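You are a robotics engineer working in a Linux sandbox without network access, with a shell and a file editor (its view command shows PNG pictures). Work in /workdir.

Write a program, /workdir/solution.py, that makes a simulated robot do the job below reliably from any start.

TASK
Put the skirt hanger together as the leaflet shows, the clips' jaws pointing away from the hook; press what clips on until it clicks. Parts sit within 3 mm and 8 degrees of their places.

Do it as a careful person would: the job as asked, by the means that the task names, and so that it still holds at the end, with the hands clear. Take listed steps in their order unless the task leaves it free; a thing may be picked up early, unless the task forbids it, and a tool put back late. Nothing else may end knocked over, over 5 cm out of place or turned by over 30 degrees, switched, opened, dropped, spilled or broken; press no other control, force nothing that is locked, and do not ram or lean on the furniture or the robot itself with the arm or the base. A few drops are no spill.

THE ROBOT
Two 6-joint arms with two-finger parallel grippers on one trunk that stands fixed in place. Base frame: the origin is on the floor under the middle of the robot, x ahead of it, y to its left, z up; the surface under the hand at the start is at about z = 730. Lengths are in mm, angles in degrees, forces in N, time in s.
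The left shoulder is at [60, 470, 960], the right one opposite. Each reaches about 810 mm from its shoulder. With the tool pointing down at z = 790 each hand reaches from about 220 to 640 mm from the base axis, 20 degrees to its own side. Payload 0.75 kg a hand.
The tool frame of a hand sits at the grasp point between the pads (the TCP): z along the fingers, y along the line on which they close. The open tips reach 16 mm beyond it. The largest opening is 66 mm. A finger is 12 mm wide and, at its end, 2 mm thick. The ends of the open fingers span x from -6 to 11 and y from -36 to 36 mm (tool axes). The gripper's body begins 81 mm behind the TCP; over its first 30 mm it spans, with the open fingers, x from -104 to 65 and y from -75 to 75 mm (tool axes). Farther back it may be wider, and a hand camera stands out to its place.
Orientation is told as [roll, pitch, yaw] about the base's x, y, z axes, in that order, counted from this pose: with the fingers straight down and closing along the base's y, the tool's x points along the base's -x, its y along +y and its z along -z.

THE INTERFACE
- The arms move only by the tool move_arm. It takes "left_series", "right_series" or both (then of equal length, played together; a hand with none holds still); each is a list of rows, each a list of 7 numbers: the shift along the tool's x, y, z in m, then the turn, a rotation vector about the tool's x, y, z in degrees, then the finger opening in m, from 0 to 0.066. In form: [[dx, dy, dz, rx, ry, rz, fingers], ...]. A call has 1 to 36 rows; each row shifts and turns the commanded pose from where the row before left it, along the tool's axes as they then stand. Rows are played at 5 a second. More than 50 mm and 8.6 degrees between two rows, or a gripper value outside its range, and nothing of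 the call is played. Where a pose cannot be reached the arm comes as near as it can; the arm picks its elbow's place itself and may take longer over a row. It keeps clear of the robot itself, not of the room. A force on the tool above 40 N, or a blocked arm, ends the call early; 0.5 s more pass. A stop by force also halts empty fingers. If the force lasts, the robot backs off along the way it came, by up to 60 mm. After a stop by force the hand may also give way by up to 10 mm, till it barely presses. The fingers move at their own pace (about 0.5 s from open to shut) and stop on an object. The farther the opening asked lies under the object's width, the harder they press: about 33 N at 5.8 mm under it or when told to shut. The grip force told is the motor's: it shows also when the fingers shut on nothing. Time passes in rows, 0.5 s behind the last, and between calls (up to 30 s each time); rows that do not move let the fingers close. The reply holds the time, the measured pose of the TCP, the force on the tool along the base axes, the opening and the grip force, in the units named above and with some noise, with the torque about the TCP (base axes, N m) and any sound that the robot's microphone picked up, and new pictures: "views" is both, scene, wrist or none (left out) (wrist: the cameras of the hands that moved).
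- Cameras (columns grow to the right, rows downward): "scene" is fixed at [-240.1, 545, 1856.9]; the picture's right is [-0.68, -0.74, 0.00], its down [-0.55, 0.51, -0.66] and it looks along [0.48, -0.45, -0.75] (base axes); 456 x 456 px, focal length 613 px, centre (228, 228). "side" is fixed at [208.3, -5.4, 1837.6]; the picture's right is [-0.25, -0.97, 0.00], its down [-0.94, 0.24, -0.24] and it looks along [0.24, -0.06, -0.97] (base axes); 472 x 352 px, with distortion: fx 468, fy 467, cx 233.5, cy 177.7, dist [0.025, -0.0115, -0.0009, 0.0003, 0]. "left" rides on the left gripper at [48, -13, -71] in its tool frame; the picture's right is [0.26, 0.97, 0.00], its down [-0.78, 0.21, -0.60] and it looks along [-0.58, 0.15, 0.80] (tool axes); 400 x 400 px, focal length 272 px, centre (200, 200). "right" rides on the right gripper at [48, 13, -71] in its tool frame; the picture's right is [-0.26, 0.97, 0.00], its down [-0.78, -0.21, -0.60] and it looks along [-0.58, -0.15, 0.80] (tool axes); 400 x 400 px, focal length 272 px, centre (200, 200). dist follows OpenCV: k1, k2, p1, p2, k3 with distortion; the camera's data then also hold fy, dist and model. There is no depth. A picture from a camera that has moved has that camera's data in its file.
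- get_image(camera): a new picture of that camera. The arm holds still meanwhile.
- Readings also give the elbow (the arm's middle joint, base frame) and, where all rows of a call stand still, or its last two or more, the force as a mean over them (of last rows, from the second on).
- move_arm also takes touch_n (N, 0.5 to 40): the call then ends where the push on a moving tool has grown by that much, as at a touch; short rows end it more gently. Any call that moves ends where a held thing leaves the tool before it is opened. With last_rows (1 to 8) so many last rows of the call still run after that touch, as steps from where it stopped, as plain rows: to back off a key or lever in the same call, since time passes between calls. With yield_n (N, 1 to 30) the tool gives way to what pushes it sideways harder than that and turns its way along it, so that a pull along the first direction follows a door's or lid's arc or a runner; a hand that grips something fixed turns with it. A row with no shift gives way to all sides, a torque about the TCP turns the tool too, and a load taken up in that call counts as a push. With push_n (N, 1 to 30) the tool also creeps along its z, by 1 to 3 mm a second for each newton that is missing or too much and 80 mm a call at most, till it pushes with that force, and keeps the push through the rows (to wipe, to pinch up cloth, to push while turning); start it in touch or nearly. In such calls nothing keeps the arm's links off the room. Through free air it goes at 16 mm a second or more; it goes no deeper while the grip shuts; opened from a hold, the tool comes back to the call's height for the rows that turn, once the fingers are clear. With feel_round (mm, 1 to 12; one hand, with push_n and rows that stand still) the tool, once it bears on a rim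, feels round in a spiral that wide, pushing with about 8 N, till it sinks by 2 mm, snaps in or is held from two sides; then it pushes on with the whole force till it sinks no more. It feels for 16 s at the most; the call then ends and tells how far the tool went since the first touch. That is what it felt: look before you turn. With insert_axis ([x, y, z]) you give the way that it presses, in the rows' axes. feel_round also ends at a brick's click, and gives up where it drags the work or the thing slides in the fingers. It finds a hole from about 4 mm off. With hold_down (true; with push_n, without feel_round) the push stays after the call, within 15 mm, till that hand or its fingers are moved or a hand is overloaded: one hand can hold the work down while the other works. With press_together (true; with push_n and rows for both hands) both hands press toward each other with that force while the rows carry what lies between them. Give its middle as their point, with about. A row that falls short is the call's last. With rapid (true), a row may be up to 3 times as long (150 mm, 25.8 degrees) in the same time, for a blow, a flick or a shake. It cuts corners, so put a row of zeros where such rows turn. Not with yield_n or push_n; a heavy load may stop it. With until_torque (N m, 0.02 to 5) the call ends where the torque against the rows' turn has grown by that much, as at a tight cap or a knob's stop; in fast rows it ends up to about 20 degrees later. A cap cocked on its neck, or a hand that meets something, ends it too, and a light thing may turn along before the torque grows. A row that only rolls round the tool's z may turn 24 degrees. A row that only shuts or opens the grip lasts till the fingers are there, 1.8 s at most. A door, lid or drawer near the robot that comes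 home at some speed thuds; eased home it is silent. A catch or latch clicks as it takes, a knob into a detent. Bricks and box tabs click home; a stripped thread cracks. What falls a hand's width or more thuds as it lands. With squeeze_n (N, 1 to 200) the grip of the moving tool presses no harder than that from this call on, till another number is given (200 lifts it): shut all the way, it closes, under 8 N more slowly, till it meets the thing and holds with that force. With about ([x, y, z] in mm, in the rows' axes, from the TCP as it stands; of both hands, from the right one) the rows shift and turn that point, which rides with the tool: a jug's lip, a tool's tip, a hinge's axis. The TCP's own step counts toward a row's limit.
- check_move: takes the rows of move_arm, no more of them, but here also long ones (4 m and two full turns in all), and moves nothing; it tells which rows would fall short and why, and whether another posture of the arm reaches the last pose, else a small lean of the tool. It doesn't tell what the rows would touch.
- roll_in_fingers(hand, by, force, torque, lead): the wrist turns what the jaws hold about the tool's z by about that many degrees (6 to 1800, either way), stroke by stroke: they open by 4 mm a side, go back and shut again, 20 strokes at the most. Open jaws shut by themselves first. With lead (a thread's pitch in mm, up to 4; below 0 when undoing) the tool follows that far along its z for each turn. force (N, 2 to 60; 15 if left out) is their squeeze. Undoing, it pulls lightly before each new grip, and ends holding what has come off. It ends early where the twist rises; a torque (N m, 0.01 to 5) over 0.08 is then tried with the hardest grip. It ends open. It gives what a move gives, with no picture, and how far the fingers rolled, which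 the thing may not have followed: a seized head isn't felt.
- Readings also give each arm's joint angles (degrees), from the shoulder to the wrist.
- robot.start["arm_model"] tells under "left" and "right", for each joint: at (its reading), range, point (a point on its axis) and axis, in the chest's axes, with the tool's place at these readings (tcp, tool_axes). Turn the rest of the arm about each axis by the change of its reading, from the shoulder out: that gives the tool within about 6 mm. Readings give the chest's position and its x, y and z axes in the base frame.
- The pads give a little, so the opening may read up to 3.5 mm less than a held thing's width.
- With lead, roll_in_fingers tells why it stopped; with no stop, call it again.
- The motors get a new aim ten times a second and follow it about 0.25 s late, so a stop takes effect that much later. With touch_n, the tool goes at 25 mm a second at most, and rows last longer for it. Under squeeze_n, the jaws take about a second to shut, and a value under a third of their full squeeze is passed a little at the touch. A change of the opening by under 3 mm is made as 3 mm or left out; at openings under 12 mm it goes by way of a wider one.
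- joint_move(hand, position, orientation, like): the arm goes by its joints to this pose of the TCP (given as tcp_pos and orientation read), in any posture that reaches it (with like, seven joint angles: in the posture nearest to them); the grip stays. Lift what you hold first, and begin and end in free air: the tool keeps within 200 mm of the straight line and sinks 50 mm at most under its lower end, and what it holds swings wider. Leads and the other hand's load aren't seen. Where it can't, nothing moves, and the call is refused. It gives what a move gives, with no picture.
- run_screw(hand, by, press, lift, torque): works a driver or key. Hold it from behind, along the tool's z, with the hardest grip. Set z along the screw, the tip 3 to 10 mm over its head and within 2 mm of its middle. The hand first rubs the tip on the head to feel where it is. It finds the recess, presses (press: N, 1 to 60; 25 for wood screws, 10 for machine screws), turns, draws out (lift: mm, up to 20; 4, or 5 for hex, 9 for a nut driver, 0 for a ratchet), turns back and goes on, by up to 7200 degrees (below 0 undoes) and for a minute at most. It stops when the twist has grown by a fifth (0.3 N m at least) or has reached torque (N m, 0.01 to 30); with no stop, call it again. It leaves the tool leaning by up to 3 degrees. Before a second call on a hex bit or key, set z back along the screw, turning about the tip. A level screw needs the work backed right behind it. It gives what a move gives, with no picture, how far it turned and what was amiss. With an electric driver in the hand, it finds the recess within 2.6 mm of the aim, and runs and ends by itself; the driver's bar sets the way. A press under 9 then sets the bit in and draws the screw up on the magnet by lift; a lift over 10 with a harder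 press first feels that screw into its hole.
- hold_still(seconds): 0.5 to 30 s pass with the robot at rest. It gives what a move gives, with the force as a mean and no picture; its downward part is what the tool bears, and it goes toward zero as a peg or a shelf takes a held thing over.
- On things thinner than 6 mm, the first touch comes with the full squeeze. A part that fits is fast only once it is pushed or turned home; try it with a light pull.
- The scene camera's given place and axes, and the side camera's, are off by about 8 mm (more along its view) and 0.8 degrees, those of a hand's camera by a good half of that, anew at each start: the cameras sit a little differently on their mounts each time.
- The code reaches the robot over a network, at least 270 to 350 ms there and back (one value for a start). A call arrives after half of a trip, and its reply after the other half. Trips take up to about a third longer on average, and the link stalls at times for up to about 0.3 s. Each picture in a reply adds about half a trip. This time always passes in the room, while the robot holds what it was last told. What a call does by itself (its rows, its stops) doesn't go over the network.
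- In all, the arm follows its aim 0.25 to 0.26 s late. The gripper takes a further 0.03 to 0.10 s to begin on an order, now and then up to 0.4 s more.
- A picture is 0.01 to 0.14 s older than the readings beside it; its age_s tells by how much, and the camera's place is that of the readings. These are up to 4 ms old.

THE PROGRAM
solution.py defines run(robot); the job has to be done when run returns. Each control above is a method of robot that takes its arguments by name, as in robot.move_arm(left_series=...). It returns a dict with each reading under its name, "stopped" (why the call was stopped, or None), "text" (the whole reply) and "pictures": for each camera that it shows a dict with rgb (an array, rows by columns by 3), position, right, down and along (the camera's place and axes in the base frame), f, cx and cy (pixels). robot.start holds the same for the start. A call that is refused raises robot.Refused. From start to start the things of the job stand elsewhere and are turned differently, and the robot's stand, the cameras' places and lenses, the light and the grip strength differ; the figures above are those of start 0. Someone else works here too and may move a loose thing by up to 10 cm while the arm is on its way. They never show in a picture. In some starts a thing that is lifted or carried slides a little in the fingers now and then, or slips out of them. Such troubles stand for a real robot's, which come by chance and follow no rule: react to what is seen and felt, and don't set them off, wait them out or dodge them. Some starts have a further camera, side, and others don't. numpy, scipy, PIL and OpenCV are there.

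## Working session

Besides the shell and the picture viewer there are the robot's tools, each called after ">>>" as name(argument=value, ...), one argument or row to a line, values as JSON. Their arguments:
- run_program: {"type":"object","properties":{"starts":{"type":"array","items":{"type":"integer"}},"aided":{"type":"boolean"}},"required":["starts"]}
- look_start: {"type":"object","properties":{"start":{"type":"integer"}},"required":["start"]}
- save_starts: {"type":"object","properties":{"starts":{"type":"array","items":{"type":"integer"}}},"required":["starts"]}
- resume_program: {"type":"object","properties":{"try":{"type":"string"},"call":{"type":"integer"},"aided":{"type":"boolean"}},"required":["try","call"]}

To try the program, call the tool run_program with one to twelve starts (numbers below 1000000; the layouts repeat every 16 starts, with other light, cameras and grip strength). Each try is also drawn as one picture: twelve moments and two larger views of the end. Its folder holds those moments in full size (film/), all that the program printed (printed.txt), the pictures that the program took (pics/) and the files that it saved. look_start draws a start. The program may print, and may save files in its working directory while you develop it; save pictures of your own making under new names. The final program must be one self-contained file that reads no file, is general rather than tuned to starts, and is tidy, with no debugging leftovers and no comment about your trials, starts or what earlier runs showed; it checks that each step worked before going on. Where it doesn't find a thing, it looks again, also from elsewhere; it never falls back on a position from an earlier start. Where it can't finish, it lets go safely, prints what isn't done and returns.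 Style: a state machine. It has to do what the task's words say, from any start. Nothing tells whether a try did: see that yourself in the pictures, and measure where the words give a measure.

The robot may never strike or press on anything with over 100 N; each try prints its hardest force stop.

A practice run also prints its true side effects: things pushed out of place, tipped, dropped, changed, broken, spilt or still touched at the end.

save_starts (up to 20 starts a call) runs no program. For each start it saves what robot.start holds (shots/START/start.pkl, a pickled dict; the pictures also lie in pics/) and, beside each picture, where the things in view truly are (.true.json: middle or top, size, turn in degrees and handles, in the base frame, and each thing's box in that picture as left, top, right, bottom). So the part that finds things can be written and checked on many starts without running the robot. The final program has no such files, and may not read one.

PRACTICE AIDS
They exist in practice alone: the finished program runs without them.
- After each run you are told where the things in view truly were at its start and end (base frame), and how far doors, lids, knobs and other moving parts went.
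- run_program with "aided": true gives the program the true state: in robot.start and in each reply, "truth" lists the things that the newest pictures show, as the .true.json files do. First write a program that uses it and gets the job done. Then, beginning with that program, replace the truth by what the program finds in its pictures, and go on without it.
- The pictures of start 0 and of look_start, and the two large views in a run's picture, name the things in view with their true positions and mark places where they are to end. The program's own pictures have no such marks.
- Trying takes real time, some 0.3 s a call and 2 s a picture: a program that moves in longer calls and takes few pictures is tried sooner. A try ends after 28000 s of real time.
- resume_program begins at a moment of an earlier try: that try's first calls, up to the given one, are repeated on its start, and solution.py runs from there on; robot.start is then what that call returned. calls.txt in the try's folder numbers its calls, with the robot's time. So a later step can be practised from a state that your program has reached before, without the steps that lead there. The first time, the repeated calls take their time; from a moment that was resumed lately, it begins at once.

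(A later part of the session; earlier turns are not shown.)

```bash
cd /workdir && cat src/f_bench.py
```

```text
# ---------------------------------------------------------------------------- the bench

Sighting = namedtuple("Sighting", "arm q frame weight lay")
Touch = namedtuple("Touch", "arm q height lay")


class Bench:
    """Both arms and the frame. Sightings of the frame tell where it lies and how far the arms' readings are off."""
    ERROR_SPREAD = np.array([1, 1.5, 1.5, 2.5, 2.5, 2, 6, 6, 4, 0.3, 0.3, 0.3, 2.5])

    def __init__(self, robot):
        self.robot = robot
        self.arms = self.left, self.right = Arm(robot, "left"), Arm(robot, "right")
        self.lays, self.sightings, self.touches = [], [], []
        self.random = np.random.default_rng(1)
        self.frame, self.hanger = None, frame_shape()

    def search_frame(self, arm, attempt):
        """A rough pose of the frame from pictures taken high above the table, or None."""
        views = []
        x, y = ((340, -130), (420, -60), (300, -220), (440, -200))[attempt % 4]
        for turn, lean in ((0, -20), (-15, 12), (40, -5)):
            place = np.array([x, y if arm is self.right else y + 170, 1020.0])
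            arm.travel(arm.over(place, -arm.side * (15 + turn), 0, lean), look=True)
            arm.find_mount()
            views.append(arm.view())
        score, guess = Plan(views).spot(SHAPES["frame"], WOOD, TABLE, 7.7)[0]
        log("search", score, guess[:2, 3], yaw_of(guess))
        return guess if score > 0.35 else None

    def sight_frame(self, arm, sigma, others=()):
        """Fit the frame in the arm's picture, and add that to the calibration."""
        view = arm.view()
        fit = view.fit(self.hanger, self.frame, sigma, pose(act(arm.tool, (0, 0, -40))), others)
        log("sight", arm.name, fit.seen, fit.share, untwist(inv(self.frame) @ fit.pose))
        if fit.share < 0.6 or fit.seen < 60:
            return False
        spread = np.linalg.inv(fit.information + 1e-4 * np.eye(6)) + np.diag([0.4] * 3 + [0.2] * 3) ** 2
        self.sightings.append(Sighting(arm, arm.q, inv(view.camera) @ fit.pose,
                                       np.linalg.cholesky(np.linalg.inv(spread)).T, len(self.lays) - 1))
        self.adjust()
        self.frame = self.lay(-1)
        return True

    def adjust(self):
        """The arms' errors and the frame's places that agree best with all sightings and touches."""
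        def sighting_miss(s, error, lay):
            pivot = pose(act(s.arm.true_pose(s.q), (0, 0, -40)))
            seen = s.arm.camera_pose(s.q, error) @ s.frame
            return s.weight @ untwist(inv(pivot) @ seen @ inv(flat(lay[0], lay[1], TABLE, lay[2])) @ pivot)

        def touch_miss(t, error, lay):
            return (act(t.arm.true_pose(t.q, error), TIP)[2:] - t.height) / 0.2

        n = len(self.ERROR_SPREAD)
        x = np.r_[self.left.error, self.right.error, np.ravel(self.lays)]
        prior = np.r_[np.tile(self.ERROR_SPREAD ** -2, 2), np.zeros(len(x) - 2 * n)]
        records = [(s, sighting_miss) for s in self.sightings] + [(t, touch_miss) for t in self.touches]
        for sweep in range(3):
            H, g = np.diag(prior + 1e-6), prior * x
            for record, miss in records:
                used = np.r_[np.arange(n) + n * self.arms.index(record.arm), np.arange(3) + 2 * n + 3 * record.lay]
                r, *nudged = (miss(record, v[:n], v[n:]) for v in x[used] + 0.01 * np.eye(n + 4, n + 3, -1))
                J = (nudged - r).T / 0.01
                trust = 1 / max(1, np.linalg.norm(r) / 4) if sweep else 1
                H[np.ix_(used, used)] += trust * J.T @ J
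                g[used] += trust * J.T @ r
            x = x - np.linalg.solve(H, g)
        self.left.error, self.right.error, self.lays = x[:n], x[n:2 * n], list(x[2 * n:].reshape(-1, 3))

    def lay(self, index):
        return flat(*self.lays[index][:2], TABLE, self.lays[index][2])

    def viewpoint(self, arm, heights):
        """A pose that shows much of the frame, in a posture unlike those that have seen it before."""
        known = [s.q for s in self.sightings if s.arm is arm] + [arm.q]
        best, merit = None, 0
        for _ in range(40):
            point = act(self.frame, (self.random.choice((-120, 120)), self.random.choice((70, 70, -50)), 8))
            T = arm.over(point, arm.bearing(point) + self.random.uniform(-150, 150), self.random.uniform(*heights),
                         self.random.uniform(-12, 22))
            if T is None or T[0, 3] > 520:
                continue
            view = View(arm.picture(), T @ arm.mount, arm.white)
            view.mask_fingers(T, OPEN)
            shown = view.visible(SHAPES["frame"], self.frame, ())[3].sum()
            novelty = min(np.linalg.norm((arm.joints(T) - q) * (1, 1, 1, 1, 1, 0.3)) for q in known)
            if min(shown, 350) * novelty > merit:
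                best, merit = T, min(shown, 350) * novelty
        return best

    def calibrate(self, arm, count):
        """Look at the frame from several sides. Tells whether it was where it was thought to be."""
        seen = 0
        for attempt in range(count + 3):
            known = sum(s.arm is arm for s in self.sightings)
            goal = self.viewpoint(arm, (170, 220) if known < 2 else (70, 150))
            if goal is not None:
                arm.travel(goal, look=True)
                fresh = not any(s.lay == len(self.lays) - 1 for s in self.sightings)
                scale = 1 if known < 2 or fresh else 0.4
                seen += self.sight_frame(arm, np.array([7, 7, 6, 2, 2, 2.5]) * scale)
            if seen == count:
                return True
        return False

    def locate(self, arm, count):
        """Search for the frame and take so many sightings of it. Tells whether it was found."""
        self.other(arm).park()
        for attempt in range(6):
            guess = self.search_frame(arm, attempt)
            if guess is not None:
                self.frame = guess
                self.lays.append(np.array([guess[0, 3], guess[1, 3], yaw_of(guess)]))
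                if self.calibrate(arm, count):
                    return True
        return False

    def tie(self, arm, lay):
        """If the arm finds the frame where it saw it before, the other arm's sightings since are of the same place."""
        self.other(arm).park()
        self.frame = self.lay(lay)
        arm.travel(self.viewpoint(arm, (100, 150)), look=True)
        if not self.see_frame(arm, (3, 3, 3, 0.7, 0.7, 1)) or apart(self.frame, self.lay(lay)) > 3:
            return False
        self.sightings = [s._replace(lay=len(self.lays) - 1) if s.lay == lay else s for s in self.sightings]
        self.adjust()
        self.frame = self.lay(-1)
        return True

    def sound(self, arm, point):
        """Touch the bare table with the shut fingers, and add that to the calibration."""
        goal = pinch(point, arm.bearing(point))
        if arm.joints(raised(goal, 60)) is None or arm.joints(raised(goal, -6)) is None:
            return
        arm.opening = 0
        arm.travel(raised(goal, 12))
        arm.go(raised(goal, -6), step=2, free=False)
        miss = act(arm.tool, TIP)[2] - TABLE
        log("sound", arm.name, point, miss, arm.force)
        if abs(miss) < 4:
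            self.touches.append(Touch(arm, arm.q, TABLE, 0))
        arm.go(raised(goal, 40), free=False)
        arm.opening = OPEN
        self.adjust()

    def map_from(self, arm, goals):
        self.other(arm).park()
        views = []
        for goal in goals:
            if goal is not None:
                arm.travel(goal, look=True)
                views.append(arm.view())
        return Plan(views)

    def survey(self, arm, middle):
        """A map of a third of the table."""
        spots = ((290, -70), (290, 70), (430, -80), (430, 50), (530, -20))
        return self.map_from(arm, [arm.over(np.array([x, middle + y, TABLE]), 0, 230) for x, y in spots])

    def look_around(self, arm, point):
        """A map of the table around a point."""
        yaws = arm.bearing(point) + np.array([-75, 0, 75])
        return self.map_from(arm, [arm.over(point + rot(UP * yaw) @ (10, 0, 0), yaw, 190) for yaw in yaws])

    def frame_way(self, goal, lane):
        """Poses that take the frame to the goal; it is turned in the middle of the lane between the trays."""
        (x, y), yaw = self.frame[:2, 3], yaw_of(self.frame)
        end = np.array([*goal[:2, 3], yaw + wrap(yaw_of(goal) - yaw)])
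        corners = [np.array([x, y, yaw]), end]
        if abs(end[2] - yaw) > 8:
            corners[1:1] = np.array([(x, lane, yaw), (end[0], lane, yaw), (end[0], lane, end[2])])
        way = corners[:1]
        for a, b in zip(corners, corners[1:]):
            count = int(np.abs((b - a) / (25, 25, 8)).max() + 0.8)
            way += [a + (b - a) * (k + 1) / count for k in range(count)]
        return [flat(x, y, TABLE, yaw) for x, y, yaw in way]

    def frame_hold(self, way):
        """The arm and the grasp that take the frame farthest along a way, the wood's width there, and how far."""
        spots = [(k * LEG_X, y, 90, 17.6) for k in (-1, 1) for y in (-54, 6, 56)]
        spots += [(x, RAIL_Y, 0, 25) for x in (-105, -55, 55, 105)]
        best, merit = None, 0
        free = [arm for arm in self.arms if not arm.laden]
        for arm, (x, y, yaw, width), turn, lean in product(free, spots, (0, 180), (0, 20, -20)):
            grasp = pinch((x, y, 1.5 + 0.08 * abs(lean)), yaw + turn, lean)
            q = arm.joints(way[0] @ grasp)
            if q is None or act(way[0], (x, y, 0))[0] > 500 or arm.joints(raised(way[0] @ grasp, 60)) is None:
                continue
            reached, margin = 0, 20
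            while reached < len(way) and q is not None and arm.chain.margin(q) > 4:
                reached, margin = reached + 1, min(margin, arm.chain.margin(q))
                q = arm.joints(way[reached % len(way)] @ grasp, q)
            if reached - 1 + 0.03 * margin - 0.02 * abs(lean) > merit:
                best, merit = (arm, grasp, width, reached), reached - 1 + 0.03 * margin - 0.02 * abs(lean)
        return best

    def see_frame(self, arm, sigma, pivot=None, others=(), shape=None):
        """Bring the frame's pose up to date from the arm's picture. Tells whether it was seen."""
        fit = arm.view().fit(shape or self.hanger, levelled(self.frame, TABLE), sigma, pivot, others)
        log("see frame", arm.name, fit.seen, fit.share, untwist(inv(self.frame) @ fit.pose))
        if fit.share > (0.45 if apart(fit.pose, self.frame) < 4 else 0.58) and fit.seen > 40:
            self.frame = fit.pose
            return True
        return False

    def frame_is_gone(self, arm, others=()):
        """Bring the frame's pose up to date if the arm's picture should show it. Tells whether it is not there."""
        pivot = pose(act(arm.tool, (30, 0, 40)))
        return (arm.view().visible(self.hanger, self.frame, others)[3].sum() > 55
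                and not any(self.see_frame(arm, (s, s, 0.3, 0.15, 0.15, s / 2.5), pivot, others) for s in (4, 9)))

    def drag_frame(self, way):
        """Take the frame along a way as far as one grasp allows. Tells whether it was seen afterwards."""
        hold = self.frame_hold(way)
        if hold is None:
            return False
        arm, grasp, width, reached = hold
        log("drag", arm.name, P(grasp), reached, len(way))
        self.other(arm).park()
        arm.opening = OPEN
        arm.travel(raised(self.frame @ grasp, 50), look=True)
        if not self.see_frame(arm, (3, 3, 2, 0.5, 0.5, 1), pose(act(self.frame @ grasp, TIP))):
            return False
        arm.opening = width + 20
        arm.descend(self.frame @ grasp, 14)
        arm.grip(0)
        held = inv(arm.tool) @ self.frame
        log("gripped", arm.width, P(held))
        if abs(arm.width - width) < 4:
            rise = self.frame[2, 3] - TABLE
            arm.go(*(raised(T, rise) @ inv(held) for T in way[1:reached]), step=15)
        log("dragged", arm.width, arm.force)
        self.frame = levelled(arm.tool @ held, TABLE)
        arm.grip(width + 20)
        arm.lift(25)
        arm.opening = OPEN
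        arm.go(raised(arm.tool, 45), look=True)
        seen = self.see_frame(arm, (4, 4, 2, 0.5, 0.5, 3), pose(act(self.frame @ grasp, TIP)))
        self.frame = levelled(self.frame, TABLE)
        return seen

    def other(self, arm):
        return self.right if arm is self.left else self.left
```

```bash
cd /workdir && cat src/g_work.py
```

```text
# ---------------------------------------------------------------------------- the parts and their ways

# stuff, lying, top: what a part looks like, at what height it is laid out, and how tall it is.
# period: the turn after which it is the same again.
# point, yaw, width: where and how turned the fingers' ends take it for its seat, and how wide it is there.
# play: how far from that point it may be taken just to be moved.
# ahead: how far the hand moves toward its camera's side to look straight down on what has to fit.
# aside, high: how far sideways, and how high over the table, the part is held to see the seat past it.
# rim: how high above its seat the part is when it just touches what it goes onto.
# middle, span: its holes or the ends of its slot lie at middle - span and middle + span.
# clicks: whether it clips on.
Kind = namedtuple("Kind", "stuff lying top period point yaw width play ahead aside high rim middle span clicks")
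KINDS = {
    "bar": Kind(STEEL, TRAY + 8, 5.4, 180, (0, 0, -1.5), 0, 11.8, (25, 0), 106, 18, 38, 13.1, 0, (135, 0), False),
    "strip": Kind(BROWN, TRAY + 8, 8.8, 180, (0, 0, 2.5), 90, 18, (0, 25), -28, 22, 32, 7.4, 0, (0, 60), True),
    "clip": Kind(PINK, TRAY, 17.5, 360, (0, 0.9, 4), 0, 47, (0, 11), -20, 0, 30, 10.5, 10.5, (12, 0), True),
    "hook": Kind(DARK, TRAY + 8, 7, 360, (0, -43, 2), 90, 54, (0, 0), -28, 0, 32, 13.4, -43, (16, 0), False),
    "plate": Kind(BROWN, TRAY, 8.6, 180, (0, 0, 2.5), 0, 23.8, (18, 0), -20, 28, 34, 5.2, 0, (16, 0), True),
    "marker": Kind(YELLOW, TRAY, 16.8, 180, (0, 0, 7), 90, 25.7, (0, 0), -22, 0, 30, 11.8, 0, (0, 10), True),
    "cap": Kind(DARK, TRAY, 14, 30, (0, 0, 4), 0, 21.7, (0, 0), -25, 0, 30, 7.8, 0, (0, 0), True)}

# The leaflet's steps: each part and its seat on the frame.
STEPS = ([("bar", flat(0, y, 7.6)) for y in BAR_YS]
         + [("strip", flat(k * LEG_X, BAR_YS[1], 13)) for k in (1, -1)]
         + [("clip", flat(k * CLIP_X, y - 10.5, 2.5)) for y in BAR_YS for k in (-1, 1)]
         + [("hook", flat(0, RAIL_Y + 43, 7.8)), ("plate", flat(0, RAIL_Y, 16)), ("marker", flat(0, 114, 4.2))]
         + [("cap", flat(k * LEG_X, RAIL_Y, 7.8)) for k in (-1, 1)])

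# Where a part is laid down to be taken anew: the long ones on the frame, where both hands reach, the others beside it.
STAGES = {"bar": flat(0, -54, 7.6), "strip": flat(-111, BAR_YS[1], 13)}
ASIDE = flat(85, 148, 0, 90)

# An arm takes a part at the source with a grasp and brings it to a target on the frame, which is its seat if final.
Move = namedtuple("Move", "cost arm source grasp width target final")


def hanger_shape(count):
    """The frame after so many steps. Until the plate holds it, the hook droops and is no guide to the frame's place."""
    shape, droop = frame_shape(), pose((0, -32, 0), rot((-7, 0, 0))) @ pose((0, 32, 0))
    for k, (name, seat) in enumerate(STEPS[:count], 1):
        fast = name != "hook" or k < count
        shape.add(SHAPES[name], seat if fast else seat @ droop, fast)
    return shape


class Work(Bench):
    """What is known of the parts, how the next one can be moved, and how it is seen."""

    def __init__(self, robot):
        super().__init__(robot)
        self.done = 0
        self.loose = {name: [] for name in KINDS}
        self.move = self.held = self.appears = self.taken = None
        self.fumbles = 0

    @property
    def name(self):
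        return STEPS[self.done][0]

    @property
    def seat(self):
        return STEPS[self.done][1]

    @property
    def stage(self):
        return STAGES.get(self.name, ASIDE)

    @property
    def kind(self):
        return KINDS[self.name]

    @property
    def shape(self):
        return SHAPES[self.name]

    @property
    def arm(self):
        return self.move.arm

    @property
    def target(self):
        return self.frame @ self.move.target

    @property
    def placed(self):
        return [(name, self.frame @ seat) for name, seat in STEPS[:self.done]]

    @property
    def lying(self):
        return [(name, T) for name, poses in self.loose.items() for T in poses]

    def nearest(self, part):
        return min(self.arms, key=lambda arm: np.linalg.norm(part[:3, 3] - arm.chain.points[1]))

    # ------------------------------------------------------------------------ choosing moves

    def reaches(self, arm, start, goal):
        """Tells whether the arm can carry a part from one pose of its tool to another."""
        begin, end = (raised(T, LOW + 20 - T[2, 3]) for T in (start, goal))
        return (arm.joints(goal, margin=3) is not None and arm.joints(begin) is not None
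                and arm.line(arm.joints(begin), end, level=True) is not None)

    def lookout(self, arm, tool, aside=0.0):
        """The tool's pose shifted so that the camera looks straight down on the part's place, as far as it reaches."""
        along = unit(tool[:3, 0] * (1, 1, 0))
        ahead = self.kind.ahead - 36 * (tool[:3, 2] @ along)
        goals = (pose(along * shift + np.cross(along, UP) * aside * arm.side) @ tool for shift in (ahead, 0.6 * ahead))
        return next((T for T in goals if arm.joints(raised(T, CLEAR - T[2, 3]), margin=4) is not None
                     and arm.joints(T, margin=4) is not None), tool)

    def room(self, tool, width):
        """How far the fingers may stand off a part on each side before they meet another part or the hanger."""
        near = [act(inv(tool) @ T, SHAPES[name].points) for name, T in self.lying if 8 < apart(T, tool) < 160]
        x, y, z = np.vstack(near + [act(inv(tool) @ self.frame, self.hanger.points)]).T
        up = TIP[2] - z
        beside = (up > -1.5) & (x > -3 - 0.36 * up) & (x < 11 + 0.2 * up)
        return (np.abs(y) - 2.1 - 0.44 * up)[beside].min(initial=99) - width / 2

    def cramp(self, tool, width):
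        """The cost of a grasp for want of room. After bad grasps, chance has a say so that another one is tried."""
        return 4 * max(0, 5 - self.room(tool, width)) + 12 * self.fumbles * self.random.random()

    def easiest(self, moves):
        return next((m for m in sorted(moves, key=lambda m: m.cost)
                     if self.reaches(m.arm, m.source @ m.grasp, self.frame @ m.target @ m.grasp)), None)

    def level_move(self, arm, source, target, final):
        """The easiest way for an arm to take the upright part from a pose to a place on the frame, or None."""
        kind, moves = self.kind, []
        spins = [flat(0, 0, 0, spin) for spin in range(0, 360, kind.period)]

        def strains(poses, base, grasp):
            qs = [(T, arm.joints(base @ T @ grasp)) for T in poses]
            return [(T, 2 * max(0, 12 - arm.chain.margin(q)) + 0.02 * abs(q[5])) for T, q in qs if q is not None]

        def poor_view(tool):
            return 0.4 * max(0, abs(kind.ahead) - 20 - apart(self.lookout(arm, raised(tool, 25)), tool))

        for turn, lean in product((0, 180)[:1 + (len(spins) < 3)], (0, 8, -8, 16, -16, 24, -24, 32)):
            grasp = pinch(kind.point, kind.yaw + turn, lean)
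            starts = [(T, cost + self.cramp(T @ grasp, kind.width))
                      for T, cost in strains([source @ spin for spin in spins], np.eye(4), grasp)]
            goals = [(T, cost + poor_view(self.frame @ T @ grasp))
                     for T, cost in strains([target @ spin for spin in spins], self.frame, grasp)]
            moves += [Move(abs(lean) + a + b, arm, start, grasp, kind.width, goal, final)
                      for (start, a), (goal, b) in product(starts, goals)]
        return self.easiest(moves)

    def route(self, source):
        """The first move on the upright part's easiest way to its seat, or None."""
        stage, moves = self.frame @ self.stage, []
        for arm in self.arms:
            moves.append(self.level_move(arm, source, self.seat, True))
            if self.name in STAGES and apart(source, stage) > 30:
                first = self.level_move(arm, source, self.stage, False)
                second = first and self.level_move(self.other(arm), stage, self.seat, True)
                moves.append(second and first._replace(cost=12 + 0.2 * first.cost + second.cost))
        return min(filter(None, moves), key=lambda m: m.cost, default=None)

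    def holds(self, part):
        """Grasps of the part however it lies, each with the width between the pads and a cost."""
        size, play = self.shape.size, np.array([*self.kind.play, 0])
        middle = np.array([*self.kind.point[:2], size[2] / 2])
        up = part[2, :3]
        for axis, sense, shift, depth in product(np.eye(3), (1, -1), (0, 1, -1), (0.75, 0.1)):
            if size @ axis > 56 or abs(up @ axis) > 0.55 or shift and not np.cross(play, axis).any():
                continue
            down = unit(axis * (up @ axis) - up)
            half = (size / 2 / np.maximum(np.abs(down), 0.01)).min()
            axes = np.c_[np.cross(sense * axis, down), sense * axis, down]
            for lean in (0, 20, -20, 38, -38) if half * (1 + depth) > 5 else ():
                tips = middle + shift * play + down * (depth * half - 0.06 * abs(lean))
                grasp = pose(tips, axes @ rot((0, lean, 0))) @ pose(-TIP)
                yield grasp, size @ axis, self.cramp(part @ grasp, size @ axis) + 8 * (abs(shift) + 0.75 - depth)

    def rests(self, part):
        """Poses at the stage from which the part falls upright, or onto a face nearer to that, each with a cost."""
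        size = self.shape.size
        for up in np.vstack([np.eye(3), -np.eye(3)]):
            turn, tall = righting(part, up), size @ np.abs(up)
            angle = np.linalg.norm(turn) if part[2, :3] @ up > -0.7 else np.inf
            wide = size @ np.abs(np.cross(up, unit(turn) @ part[:3, :3]))
            for short in (0, min(angle, np.degrees(np.arctan2(wide, tall)) - 18)) if angle < 180 else ():
                heading = yaw_of(pose(R=rot(turn)) @ part)
                R = rot(unit(turn) * (angle - max(0, short))) @ part[:3, :3]
                for spin in range(0, 360, 180 if size.max() > 100 else 45):
                    T = pose(R=rot(UP * (spin - heading)) @ R) @ pose(-self.shape.centre)
                    yield self.stage @ raised(T, -self.shape.heights(T)[0]), (1 - up[2]) * (40 + tall) + 0.3 * short

    def asides(self, arm, source, grasp, width, cost, rests):
        """The moves that bring the part with a grasp to one of the rests."""
        tilts = [(target, price, 180 - tilt_of(target @ grasp)) for target, price in rests]
        cost += 0.01 * (180 - tilt_of(source @ grasp)) ** 2
        return [Move(cost + price + 0.01 * tilt ** 2, arm, source, grasp, width, target, False)
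                for target, price, tilt in tilts if tilt < 48]

    def rescue(self, part):
        """The easiest way to lay aside a part that lies askew, has tumbled or is hemmed in, or None."""
        if self.kind.period < 90:
            part = part @ flat(0, 0, 0, np.degrees(np.arctan2(-part[2, 0], part[2, 1])))
        rests = list(self.rests(part))
        return self.easiest(move for grasp, width, cost in self.holds(part) for arm in self.arms
                            if arm.joints(part @ grasp, margin=4) is not None
                            for move in self.asides(arm, part, grasp, width, cost, rests))

    # ------------------------------------------------------------------------ seeing the part

    def fit_lying(self, view, guess, others=(), attempts=60):
        """Fit the part near a guess: as guessed if that will do, else tilted, else tumbled. It may lie either way round."""
        shape, random = self.shape, self.random
        centre, length = pose(shape.centre), shape.size[:2].max()
        along = np.eye(3)[shape.size[:2].argmax()]
        turns = {"clip": (0, 180), "marker": (0, 90), "cap": range(0, 180, 30)}.get(self.name, (0,))
        pivot = pose(act(guess, self.kind.point))
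        best = max((view.fit(shape, guess @ centre @ flat(0, 0, 0, turn) @ inv(centre), (5, 5, 3, 0.7, 0.7, 4), pivot,
                             others) for turn in turns[:2]), key=lambda fit: fit.share)
        merit, seen, swing = best.share + 0.1, best.seen, min(20, 1200 / length)
        for attempt in range(attempts):
            if best.share > 0.78:
                break
            roll = random.normal() * 15 if attempt < 12 or length > 100 and attempt % 4 else random.uniform(-180, 180)
            R = rot(UP * random.choice(turns)) @ rot(np.cross(along, UP) * random.normal() * swing) @ rot(along * roll)
            middle = guess @ centre @ pose(along * random.normal() * length / 18, R)
            sight = unit(view.camera[:3, 3] - middle[:3, 3])
            rise = TABLE + random.uniform(0, 13) - shape.heights(middle @ inv(centre))[0]
            middle = pose(sight * rise / sight[2]) @ middle
            fit = view.fit(shape, middle @ inv(centre), (6, 6, 6, *np.where(along, 10, swing / 2)), middle, others)
            if fit.share > merit and fit.seen > 0.6 * seen and -5 < shape.heights(fit.pose)[0] - TABLE < 28:
                best, merit = fit, fit.share
        return best

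    def support(self, view, part):
        """The height of the flat place that the part lies upright on, or None if it does not."""
        ring = act(inv(view.camera) @ levelled(part, TRAY), np.c_[arc(0, 0, 35, 24), np.zeros(24)])
        green = likeness(tones(view.sample(view.rgb, view.pixels(ring)[None])[0], view.white), GREEN)
        if green[view.shows(ring)].sum() > 0.3 * view.shows(ring).sum():
            heights = [TRAY, self.kind.lying]
        else:
            heights = [TABLE, self.frame[2, 3] + self.stage[2, 3]]
        height = min(heights, key=lambda z: abs(z - part[2, 3]))
        return height if abs(height - part[2, 3]) < 4 and tilt_of(part) < min(5, 630 / self.shape.size.max()) else None

    def miss(self, part):
        """How far beside and how far above their seats the holes of the part are."""
        holes = np.outer((-1, 1), (*self.kind.span, 0)) + (0, self.kind.middle, 0)
        seen = act(inv(self.frame @ self.seat) @ part, holes)
        off = min((seen[::k] - holes for k in (1, -1)[:1 + (self.kind.period < 360)]), key=np.linalg.norm)
        return np.abs(off[:, :2]).max(), off[:, 2].max()

    def fit_held(self, guess, slack=1.0):
        arm = self.arm
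        return arm.view().fit(self.shape, arm.tool @ guess, np.array((1.5, 0.5, 1.5, 0.4, 1.5, 0.5)) * slack,
                              arm.tool @ pose(TIP))

    def holding(self):
        return self.arm.width > self.move.width - 5

    def see_held(self):
        """Take note of how far the part has slid since it was taken. Tells whether it was seen."""
        fit = self.fit_held(self.appears)
        if fit.share < 0.7:
            fit = max(fit, self.fit_held(self.appears, 4), key=lambda f: f.share)
        if fit.share < 0.45:
            log("UNSEEN", fit.share)
            return False
        self.appears = inv(self.arm.tool) @ fit.pose
        sight = pose(TIP - 3 * UP, rot((0, -27, 0)))
        slide = untwist(inv(sight) @ self.appears @ inv(self.taken[1]) @ sight)
        log("held", fit.share, fit.seen, slide, self.arm.width)
        slide *= np.abs(slide) > (0.7, 0.7, 2, 1.5, 0.8, 1)
        self.held = sight @ twist(slide) @ inv(sight) @ self.taken[0]
        return True

    def over_target(self, height, offset=np.eye(4)):
        """The tool's pose that has the held part so high over its target."""
        return raised(self.target @ offset, height) @ inv(self.held)

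    def hover(self):
        """How high over its target the held part is clear of the hanger."""
        return self.kind.high - self.shape.heights(self.move.target)[0]

    def standing(self):
        """The held part's pose in its target's frame, taken at the fingers."""
        point = pose((*self.kind.point[:2], 0))
        return untwist(inv(self.target @ point) @ self.arm.tool @ self.held @ point)

    def clicked(self):
        return any(sound in arm.heard for arm in self.arms for sound in ("snap", "click"))
```

```bash
cd /workdir && cat src/h_job.py
```

```text
# ---------------------------------------------------------------------------- the job


class Job(Work):
    """The state machine: each state is a method that returns the next one."""
    PATIENCE = 100  # states for one step

    def __init__(self, robot):
        super().__init__(robot)
        self.checkpoint = self.set_up  # where the work goes on after a setback
        self.resume = self.touch_table  # where it goes on after the frame has been brought back
        self.lane = self.home = self.area = None
        self.part, self.leads = None, []  # where the next part is thought to lie, and where else it may
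        self.astray = self.located = False
        self.effort = self.looks = self.tries = self.pushes = 0

    def run(self):
        state = self.set_up
        while state:
            log("STATE", state.__name__, STEPS[self.done % len(STEPS)][0])
            self.effort += 1
            try:
                state = self.give_up() if self.effort > self.PATIENCE else state()
            except (Setback, self.robot.Refused):
                log("SETBACK", WHERE())
                state = self.recover

    # ------------------------------------------------------------------------ getting ready

    def set_up(self):
        """Calibrate the arms in turn, until both have seen the frame in one place."""
        lays = {}
        for arm in self.arms:
            arm.resume()
        for arm in (self.right, self.left) * 3:
            if arm in lays and self.tie(arm, lays[arm]):
                self.checkpoint, self.effort = self.map_table, 0
                return self.map_table
            if not self.locate(arm, 2 if arm in lays else 6):
                break
            lays[arm] = len(self.lays) - 1
        self.effort += 40
        return self.set_up

    def map_table(self):
        """Find the trays and the parts, and a place between the trays where both arms reach the frame."""
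        right, left = self.survey(self.right, -430), self.survey(self.left, 240)
        trays = [plan.layer(GREEN, TRAY) > 0.5 for plan in (right, left)]
        right_ys, left_ys = (Plan.Y[tray.sum(1) > 40, 0] for tray in trays)
        if not (len(right_ys) and len(left_ys)):
            self.effort += 40
            return self.map_table
        far = Plan.X[0, trays[0].sum(0) > 40].max()
        self.lane = (right_ys.max() + left_ys.min()) / 2
        self.home = flat(370, np.clip(-110, right_ys.max() + 175, left_ys.min() - 168), TABLE, -90)
        self.area = ((Plan.Y > right_ys.min() - 100) & (Plan.Y < left_ys.max() + 100)
                     & (Plan.X < far + np.where(Plan.Y < right_ys.max(), 70, 10)))
        for arm, ys in ((self.right, right_ys), (self.left, left_ys)):
            arm.berth, arm.wall, arm.leaflet = ys.mean(), right_ys.min() - 165, (far + 15, right_ys.max() + 20)
        log("trays", right_ys[[0, -1]], left_ys[[0, -1]], far)
        for name, kind in KINDS.items():
            count = sum(n == name for n, _ in STEPS)
            known = [act(T, corners) for n, T in self.lying if KINDS[n].stuff == kind.stuff
                     for *_, corners in SHAPES[n].blocks]
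            found = (left if name in STAGES else right).spot(SHAPES[name], kind.stuff, kind.lying, kind.top,
                                                             kind.period, count, self.area, known)
            self.loose[name] = sorted((T for score, T in found if score > 0.3), key=lambda T: -apart(T, self.home))
            log(name, [(round(float(s), 2), P(T)) for s, T in found])
        self.checkpoint, self.effort = self.find_frame, 0
        return self.bring_frame

    def find_frame(self):
        """Look for the frame all over the table, with a hand that is free."""
        free = [arm for arm in self.arms if not arm.laden]
        self.located = self.locate(self.right if self.right in free and self.effort < 50 else free[0], 2)
        self.effort += 3 if self.located else 40
        return self.bring_frame if self.located else self.find_frame

    def bring_frame(self):
        """Drag the frame to its place, unless the held part's target is still in reach."""
        laden = self.right.laden or self.left.laden
        if laden and self.reaches(self.arm, self.arm.tool, self.target @ self.move.grasp):
            return self.carry
        slack = 3 if self.touches and not laden else 1
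        if apart(self.frame, self.home) > 10 * slack or abs(wrap(yaw_of(self.frame) - yaw_of(self.home))) > 5 * slack:
            return self.bring_frame if self.drag_frame(self.frame_way(self.home, self.lane)) else self.find_frame
        return self.carry if laden else self.resume

    def touch_table(self):
        """Feel how high the table is for each hand."""
        for arm in self.arms:
            self.other(arm).park()
            point = act(self.frame, (-70 * arm.side, 0, 0))
            arm.opening = OPEN
            arm.travel(arm.over(point, arm.bearing(point), 90), look=True)
            if not self.see_frame(arm, (3, 3, 2, 0.5, 0.5, 1)):
                return self.find_frame
            for x, y in ((-95, -40), (-40, 30)):
                self.sound(arm, act(levelled(self.frame, TABLE), (x * arm.side, y, 0)))
            log("error", arm.error)
        self.checkpoint, self.located, self.effort = self.search, False, 0
        mark(self, "ready")
        return self.choose

    # ------------------------------------------------------------------------ taking a part

    def choose(self):
        """Decide which part is next. One that has gone astray comes first, since it may be in the way."""
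        if self.done == len(STEPS):
            return self.finish
        loose, grasp = self.loose[self.name], pinch(self.kind.point, self.kind.yaw)
        if loose and not self.leads and not self.astray:
            loose[:] = sorted(loose, key=lambda T: min(5, self.room(T @ grasp, self.kind.width)))
            self.leads = [loose.pop()]
        if not self.leads:
            return self.search
        self.part = self.leads.pop()
        return self.inspect

    def search(self):
        """Look for the part: first around where it was last, then over each third of the table."""
        kind, rounds = self.kind, self.looks % 4
        self.looks += 1
        self.astray &= rounds < 3
        if rounds == 0 and self.part is not None:
            plan = self.look_around(self.nearest(self.part), self.part[:3, 3])
        else:
            sides = [(self.right, -430), (self.right, -160), (self.left, 240)]
            plan = self.survey(*sides[::-1 if self.name in STAGES else 1][rounds - 1])
            self.effort += 4
        known = [act(T, corners) for name, T in self.placed + self.lying if KINDS[name].stuff == kind.stuff
                 for *_, corners in SHAPES[name].blocks]
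        found = plan.spot(self.shape, kind.stuff, TRAY + 3, kind.top, kind.period, 3, self.area, known)
        self.leads = [T for score, T in found[::-1] if score > max(0.4, 0.7 * found[0][0])]
        log("found", [(round(float(s), 2), P(T)) for s, T in found])
        return self.choose

    def inspect(self):
        """Find the part's exact pose from near by, and decide which hand takes it and how."""
        part, move = self.part, None
        for _ in range(3):
            move = self.route(part) if tilt_of(part) < 5 else None
            arm = move.arm if move else self.nearest(part)
            point = act(part, self.kind.point)
            self.other(arm).park()
            arm.opening = OPEN
            if move:
                part = move.source
                log("move", arm.name, move.cost, P(move.source), P(move.grasp), move.final)
                goal = self.lookout(arm, raised(levelled(part, part[2, 3]) @ move.grasp, 32))
            else:
                goal = arm.over(point + rot(UP * arm.bearing(point)) @ (20, 0, 0), arm.bearing(point), 60)
            if goal is None:
                return self.choose
            arm.travel(goal, look=True)
            view, others = arm.view(), [(self.hanger, self.frame)]
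            fit = self.fit_lying(view, part, others)
            log("inspect", fit.share, fit.seen, P(fit.pose), TRUE(self.name, fit.pose))
            if fit.share < 0.55 or fit.seen < 30 or self.is_placed(fit.pose):
                return self.choose
            if self.pushes < 3 and self.miss(fit.pose)[0] < 2.5 and tilt_of(fit.pose) < 20:
                self.move = self.route(self.frame @ self.seat)
                return self.check if self.move else self.find_frame
            change, height = untwist(inv(part) @ fit.pose), self.support(view, fit.pose)
            part = fit.pose
            if height is not None:
                part = view.fit(self.shape, levelled(part, height), (2, 2, 0.1, 0.1, 0.1, 1),
                                pose(act(arm.tool, (30, 0, 45))), others).pose
            log("level", P(part), height)
            if np.linalg.norm(change[:2]) < 6 and np.linalg.norm(change[3:]) < 20:
                break
        else:
            move = None
        self.part = part
        self.loose[self.name] = [T for T in self.loose[self.name] if apart(T, part) > 10]
        cramped = move and self.room(part @ move.grasp, move.width) < 1 and apart(part, self.frame @ self.stage) > 15
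        if height is None or not move or cramped or self.fumbles % 3 == 2:
            move = self.rescue(part)
            log("RESCUE", move and (move.arm.name, round(move.cost), P(move.source @ move.grasp), move.width,
                                    P(move.target), P(move.target @ move.grasp)))
            if not move:
                return self.choose
            self.part = move.source
            self.other(move.arm).park()
            move.arm.opening = OPEN
            move.arm.travel(raised(move.source @ move.grasp, 35))
        self.move = move
        return self.pick

    def is_placed(self, part):
        return any(name == self.name and apart(T, part) < 8 and tilt_of(part) < 10 for name, T in self.placed)

    def pick(self):
        """Take the part, and note how it sits in the fingers."""
        arm, grasp, width = self.arm, self.move.grasp, self.move.width
        goal = self.part @ grasp
        bottom, top = self.shape.heights(self.part)
        arm.opening = min(OPEN, width + 2 * np.clip(self.room(goal, width) - 1.5, 3.5, 7.5))
        arm.go(raised(goal, 25), step=20)
        self.fumbles += 1
        arm.descend(goal, min(20, top - act(goal, TIP)[2] + 3))
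        log("at", untwist(inv(goal) @ arm.tool), arm.force, arm.opening)
        arm.grip(0, look=True)
        log("grip", arm.width, arm.force)
        if abs(arm.width - width) > 4:
            log("WIDTH", arm.width)
            return self.recover
        off = untwist(pose(-TIP) @ inv(arm.tool) @ goal @ pose(TIP))
        part = arm.tool @ pose(TIP) @ twist(off * (1, 0, 1, 0, 1, 0)) @ pose(-TIP) @ inv(grasp)
        self.appears = inv(arm.tool) @ part
        for _ in range(2):
            fit = self.fit_held(self.appears)
            self.appears = inv(arm.tool) @ fit.pose
        if self.move.final and self.name == "clip":
            if self.fit_held(self.appears @ flat(0, 1.8, 0, 180), 2).share > fit.share:
                log("FLIPPED")
                return self.recover
        off = untwist(pose(-TIP) @ self.appears @ inv(part) @ arm.tool @ pose(TIP))
        log("appears", off, fit.share)
        self.held = flat(*TIP, off[5]) @ pose(-TIP) @ inv(arm.tool) @ part
        self.taken = self.held, self.appears
        self.leads, self.astray = [], False
        self.fumbles = self.tries = self.looks = self.pushes = 0
        self.left.heard = self.right.heard = ""
        arm.hang = arm.tool[2, 3] - bottom + (6 if tilt_of(self.part) > 20 else 0)
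        return self.lift

    def lift(self):
        """Lift the part. If it is caught on the hanger and takes that along, put it down again."""
        arm, start = self.arm, self.arm.tool
        on_seat = self.miss(self.part)[0] < 15 or not self.move.final and apart(self.part, self.frame) < 170
        arm.lift(25, look=on_seat)
        if on_seat and self.frame_is_gone(arm, [(self.shape, arm.tool @ self.held)]):
            log("CAUGHT")
            arm.go(start, step=4, free=False)
            self.let_go(12)
            self.resume, self.fumbles, self.astray = self.search, 1, True
            return self.find_frame
        return self.carry

    # ------------------------------------------------------------------------ putting it in its place

    def carry(self):
        """Bring the part near its place, and look at both."""
        arm, expected = self.arm, self.target
        if not self.reaches(arm, arm.tool, self.over_target(0)):
            return self.set_aside
        self.other(arm).park()
        goal = self.lookout(arm, self.over_target(self.hover()), self.kind.aside)
        if apart(arm.tool, self.over_target(0)) < 20:
            arm.go(goal, step=12, look=True, free=False)
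        else:
            arm.travel(goal, look=True)
        if not self.holding():
            return self.dropped
        seen, located, self.located = self.see_held(), self.located, False
        others = [(self.shape, arm.tool @ self.held)]
        if self.frame_is_gone(arm, others) and not located:
            return self.find_frame
        if apart(expected, self.target) > 12:
            return self.carry
        if not self.move.final:
            return self.lay_down
        if self.name not in ("clip", "marker"):
            others += [(SHAPES[name], T) for name, T in self.placed]
            self.see_frame(arm, (1, 1, 0.1, 0.07, 0.07, 0.4), pose(act(arm.tool, (30, 0, 40))), others, SHAPES["frame"])
        return self.insert if seen else self.set_aside

    def set_aside(self):
        """Choose a place where the held part can be laid down and taken anew."""
        part = self.arm.tool @ self.held
        move = self.easiest(self.asides(self.arm, part, inv(self.held), self.move.width, 0, list(self.rests(part))))
        self.move = move or self.move._replace(target=inv(self.frame) @ levelled(part, LOW - 15), final=False)
        return self.carry if move else self.lay_down

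    def lay_down(self):
        arm = self.arm
        arm.go(self.over_target(max(15, self.hover())))
        arm.settle(self.over_target(15), 2)
        arm.go(self.over_target(-1), step=4, free=False)
        log("laid", self.standing())
        up = np.eye(3)[np.abs(self.target[2, :3]).argmax()]
        centre = self.target @ pose(self.shape.centre)
        fallen = pose(centre[:3, 3], rot(righting(centre, up * np.sign(centre[2, :3]))) @ centre[:3, :3])
        fallen = fallen @ pose(-self.shape.centre)
        self.part = raised(fallen, self.shape.heights(self.target)[0] - self.shape.heights(fallen)[0])
        self.leads, self.astray = [self.part], True
        self.let_go(12)
        return self.choose

    def insert(self):
        """Lower the part onto its seat. Each further try aims a little farther off."""
        arm, kind = self.arm, self.kind
        spread = min(1.3, 0.25 * max(0, self.tries - 1))
        offset = flat(*self.random.normal(size=2) * spread, 0, self.random.normal() * 0.25 * spread)
        arm.go(self.over_target(self.hover(), offset), step=20)
        for _ in range(6):
            arm.go(self.over_target(kind.rim + 3, offset), step=6)
            miss = self.standing() - untwist(offset)
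            if np.hypot(miss[0], miss[1]) + max(kind.span) * np.radians(abs(miss[5])) < 0.9:
                break
        log("hover", self.standing(), HOVER(self))
        arm.go(self.over_target(max(-2, kind.rim - 6), offset), step=1.5, free=False)
        log("probe", self.standing(), arm.force)
        if self.standing()[2] < kind.rim - 2:
            arm.go(self.over_target(-2, offset), step=2, free=False)
            log("down", self.standing(), arm.force)
            if self.standing()[2] < 3.5:
                log("IN", self.name, self.tries)
                return self.press
        self.tries += 1
        arm.lift(self.hover() - self.standing()[2], look=True)
        if not self.holding():
            return self.dropped
        return self.carry if self.tries < 12 else self.set_aside

    def press(self):
        self.part, self.astray = self.target, True
        self.press_on(24 if self.kind.clicks else 6)
        self.let_go(7)
        return self.check

    def push_home(self):
        """Press on the part with the tips of the shut fingers."""
        arm = self.arm
        self.pushes += 1
        goal = self.target @ pose((0, self.kind.middle, self.kind.top), self.move.grasp[:3, :3]) @ pose(-TIP)
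        arm.opening = 0
        arm.go(raised(goal, 20))
        arm.settle(raised(goal, 6), 1.2)
        arm.go(goal, step=2, free=False)
        self.press_on(24 + 3 * self.pushes if self.kind.clicks else 9)
        arm.lift(20)
        arm.opening = OPEN
        return self.check

    def press_on(self, limit):
        """Press ever harder, until it clicks or the force has reached the limit."""
        arm, command = self.arm, self.arm.command
        for _ in range(round(limit / 6)):
            if not self.clicked():
                arm.bear_down(6)
                log("press", self.standing(), arm.force)
        arm.play([command])

    def let_go(self, play):
        arm = self.arm
        arm.hang = None
        arm.grip(arm.width + play)
        arm.lift(20)
        arm.opening = OPEN

    def check(self):
        """See that the part is on its seat, and that it has clicked if it clips on."""
        arm, located, self.located = self.arm, self.located, False
        self.other(arm).park()
        goal = self.lookout(arm, raised(self.target @ self.move.grasp, 32))
        (arm.go if apart(arm.tool, self.target) < 60 else arm.travel)(goal, look=True)
        if self.frame_is_gone(arm, [(self.shape, self.target)]) and not located:
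            self.resume = self.check
            return self.find_frame
        fit = self.fit_lying(arm.view(), self.target, attempts=0 if self.clicked() else 12)
        log("CHECK", self.name, fit.share, untwist(inv(self.target) @ fit.pose), TRUE(self.name, self.target))
        beside, above = self.miss(fit.pose)
        in_place = fit.share > 0.45 and beside < 3.5
        if not self.clicked() and (self.kind.clicks or not in_place or above > 2 + self.kind.rim / 2):
            self.part, self.astray = self.target, True
            self.pushes += 3 * (not in_place)
            return self.push_home if self.pushes < 3 else self.search
        self.done += 1
        self.hanger = hanger_shape(self.done)
        self.part, self.leads, self.astray = None, [], False
        self.effort = self.looks = self.pushes = 0
        self.left.heard = self.right.heard = ""
        mark(self, self.done)
        return self.choose

    # ------------------------------------------------------------------------ setbacks and the end

    def dropped(self):
        """The fingers have lost the part."""
        log("DROPPED", P(self.arm.tool @ self.held))
        self.part, self.astray = levelled(self.arm.tool @ self.held, TRAY), True
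        self.let_go(self.move.width + 10)
        return self.check if self.move.final and apart(self.part, self.target) < 10 else self.search

    def recover(self):
        """Get the hands clear after a stop or a bad grasp, and go on from what they hold."""
        for arm in self.arms:
            if not arm.laden and arm.tool[2, 3] < CLEAR - 20:
                self.astray = self.move is not None
                arm.grip(arm.width + 8)
                arm.lift(30)
            if not arm.laden:
                arm.opening = OPEN
        if not (self.left.laden or self.right.laden):
            return self.check if self.clicked() and self.move and self.move.final else self.checkpoint
        self.arm.grip(0)
        if not self.holding():
            return self.dropped
        self.arm.lift(max(5, LOW + self.arm.hang - self.arm.tool[2, 3]))
        return self.bring_frame

    def give_up(self):
        """Put down what is held, and tell what is left to do."""
        print("Not done:", ", ".join(name for name, _ in STEPS[self.done:]) or "moving the hands away")
        for arm in self.arms:
            with suppress(Setback, self.robot.Refused):
                if arm.laden:
                    arm.go(raised(arm.tool, TABLE + arm.hang - arm.tool[2, 3]), step=5, free=False, touch_n=8)
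            with suppress(Setback, self.robot.Refused):
                arm.hang = None
                arm.grip(arm.width + 15)
                arm.park()

    def finish(self):
        self.checkpoint = self.finish
        for arm in self.arms:
            arm.park()
        print("The hanger is assembled.")


def run(robot):
    Job(robot).run()
```

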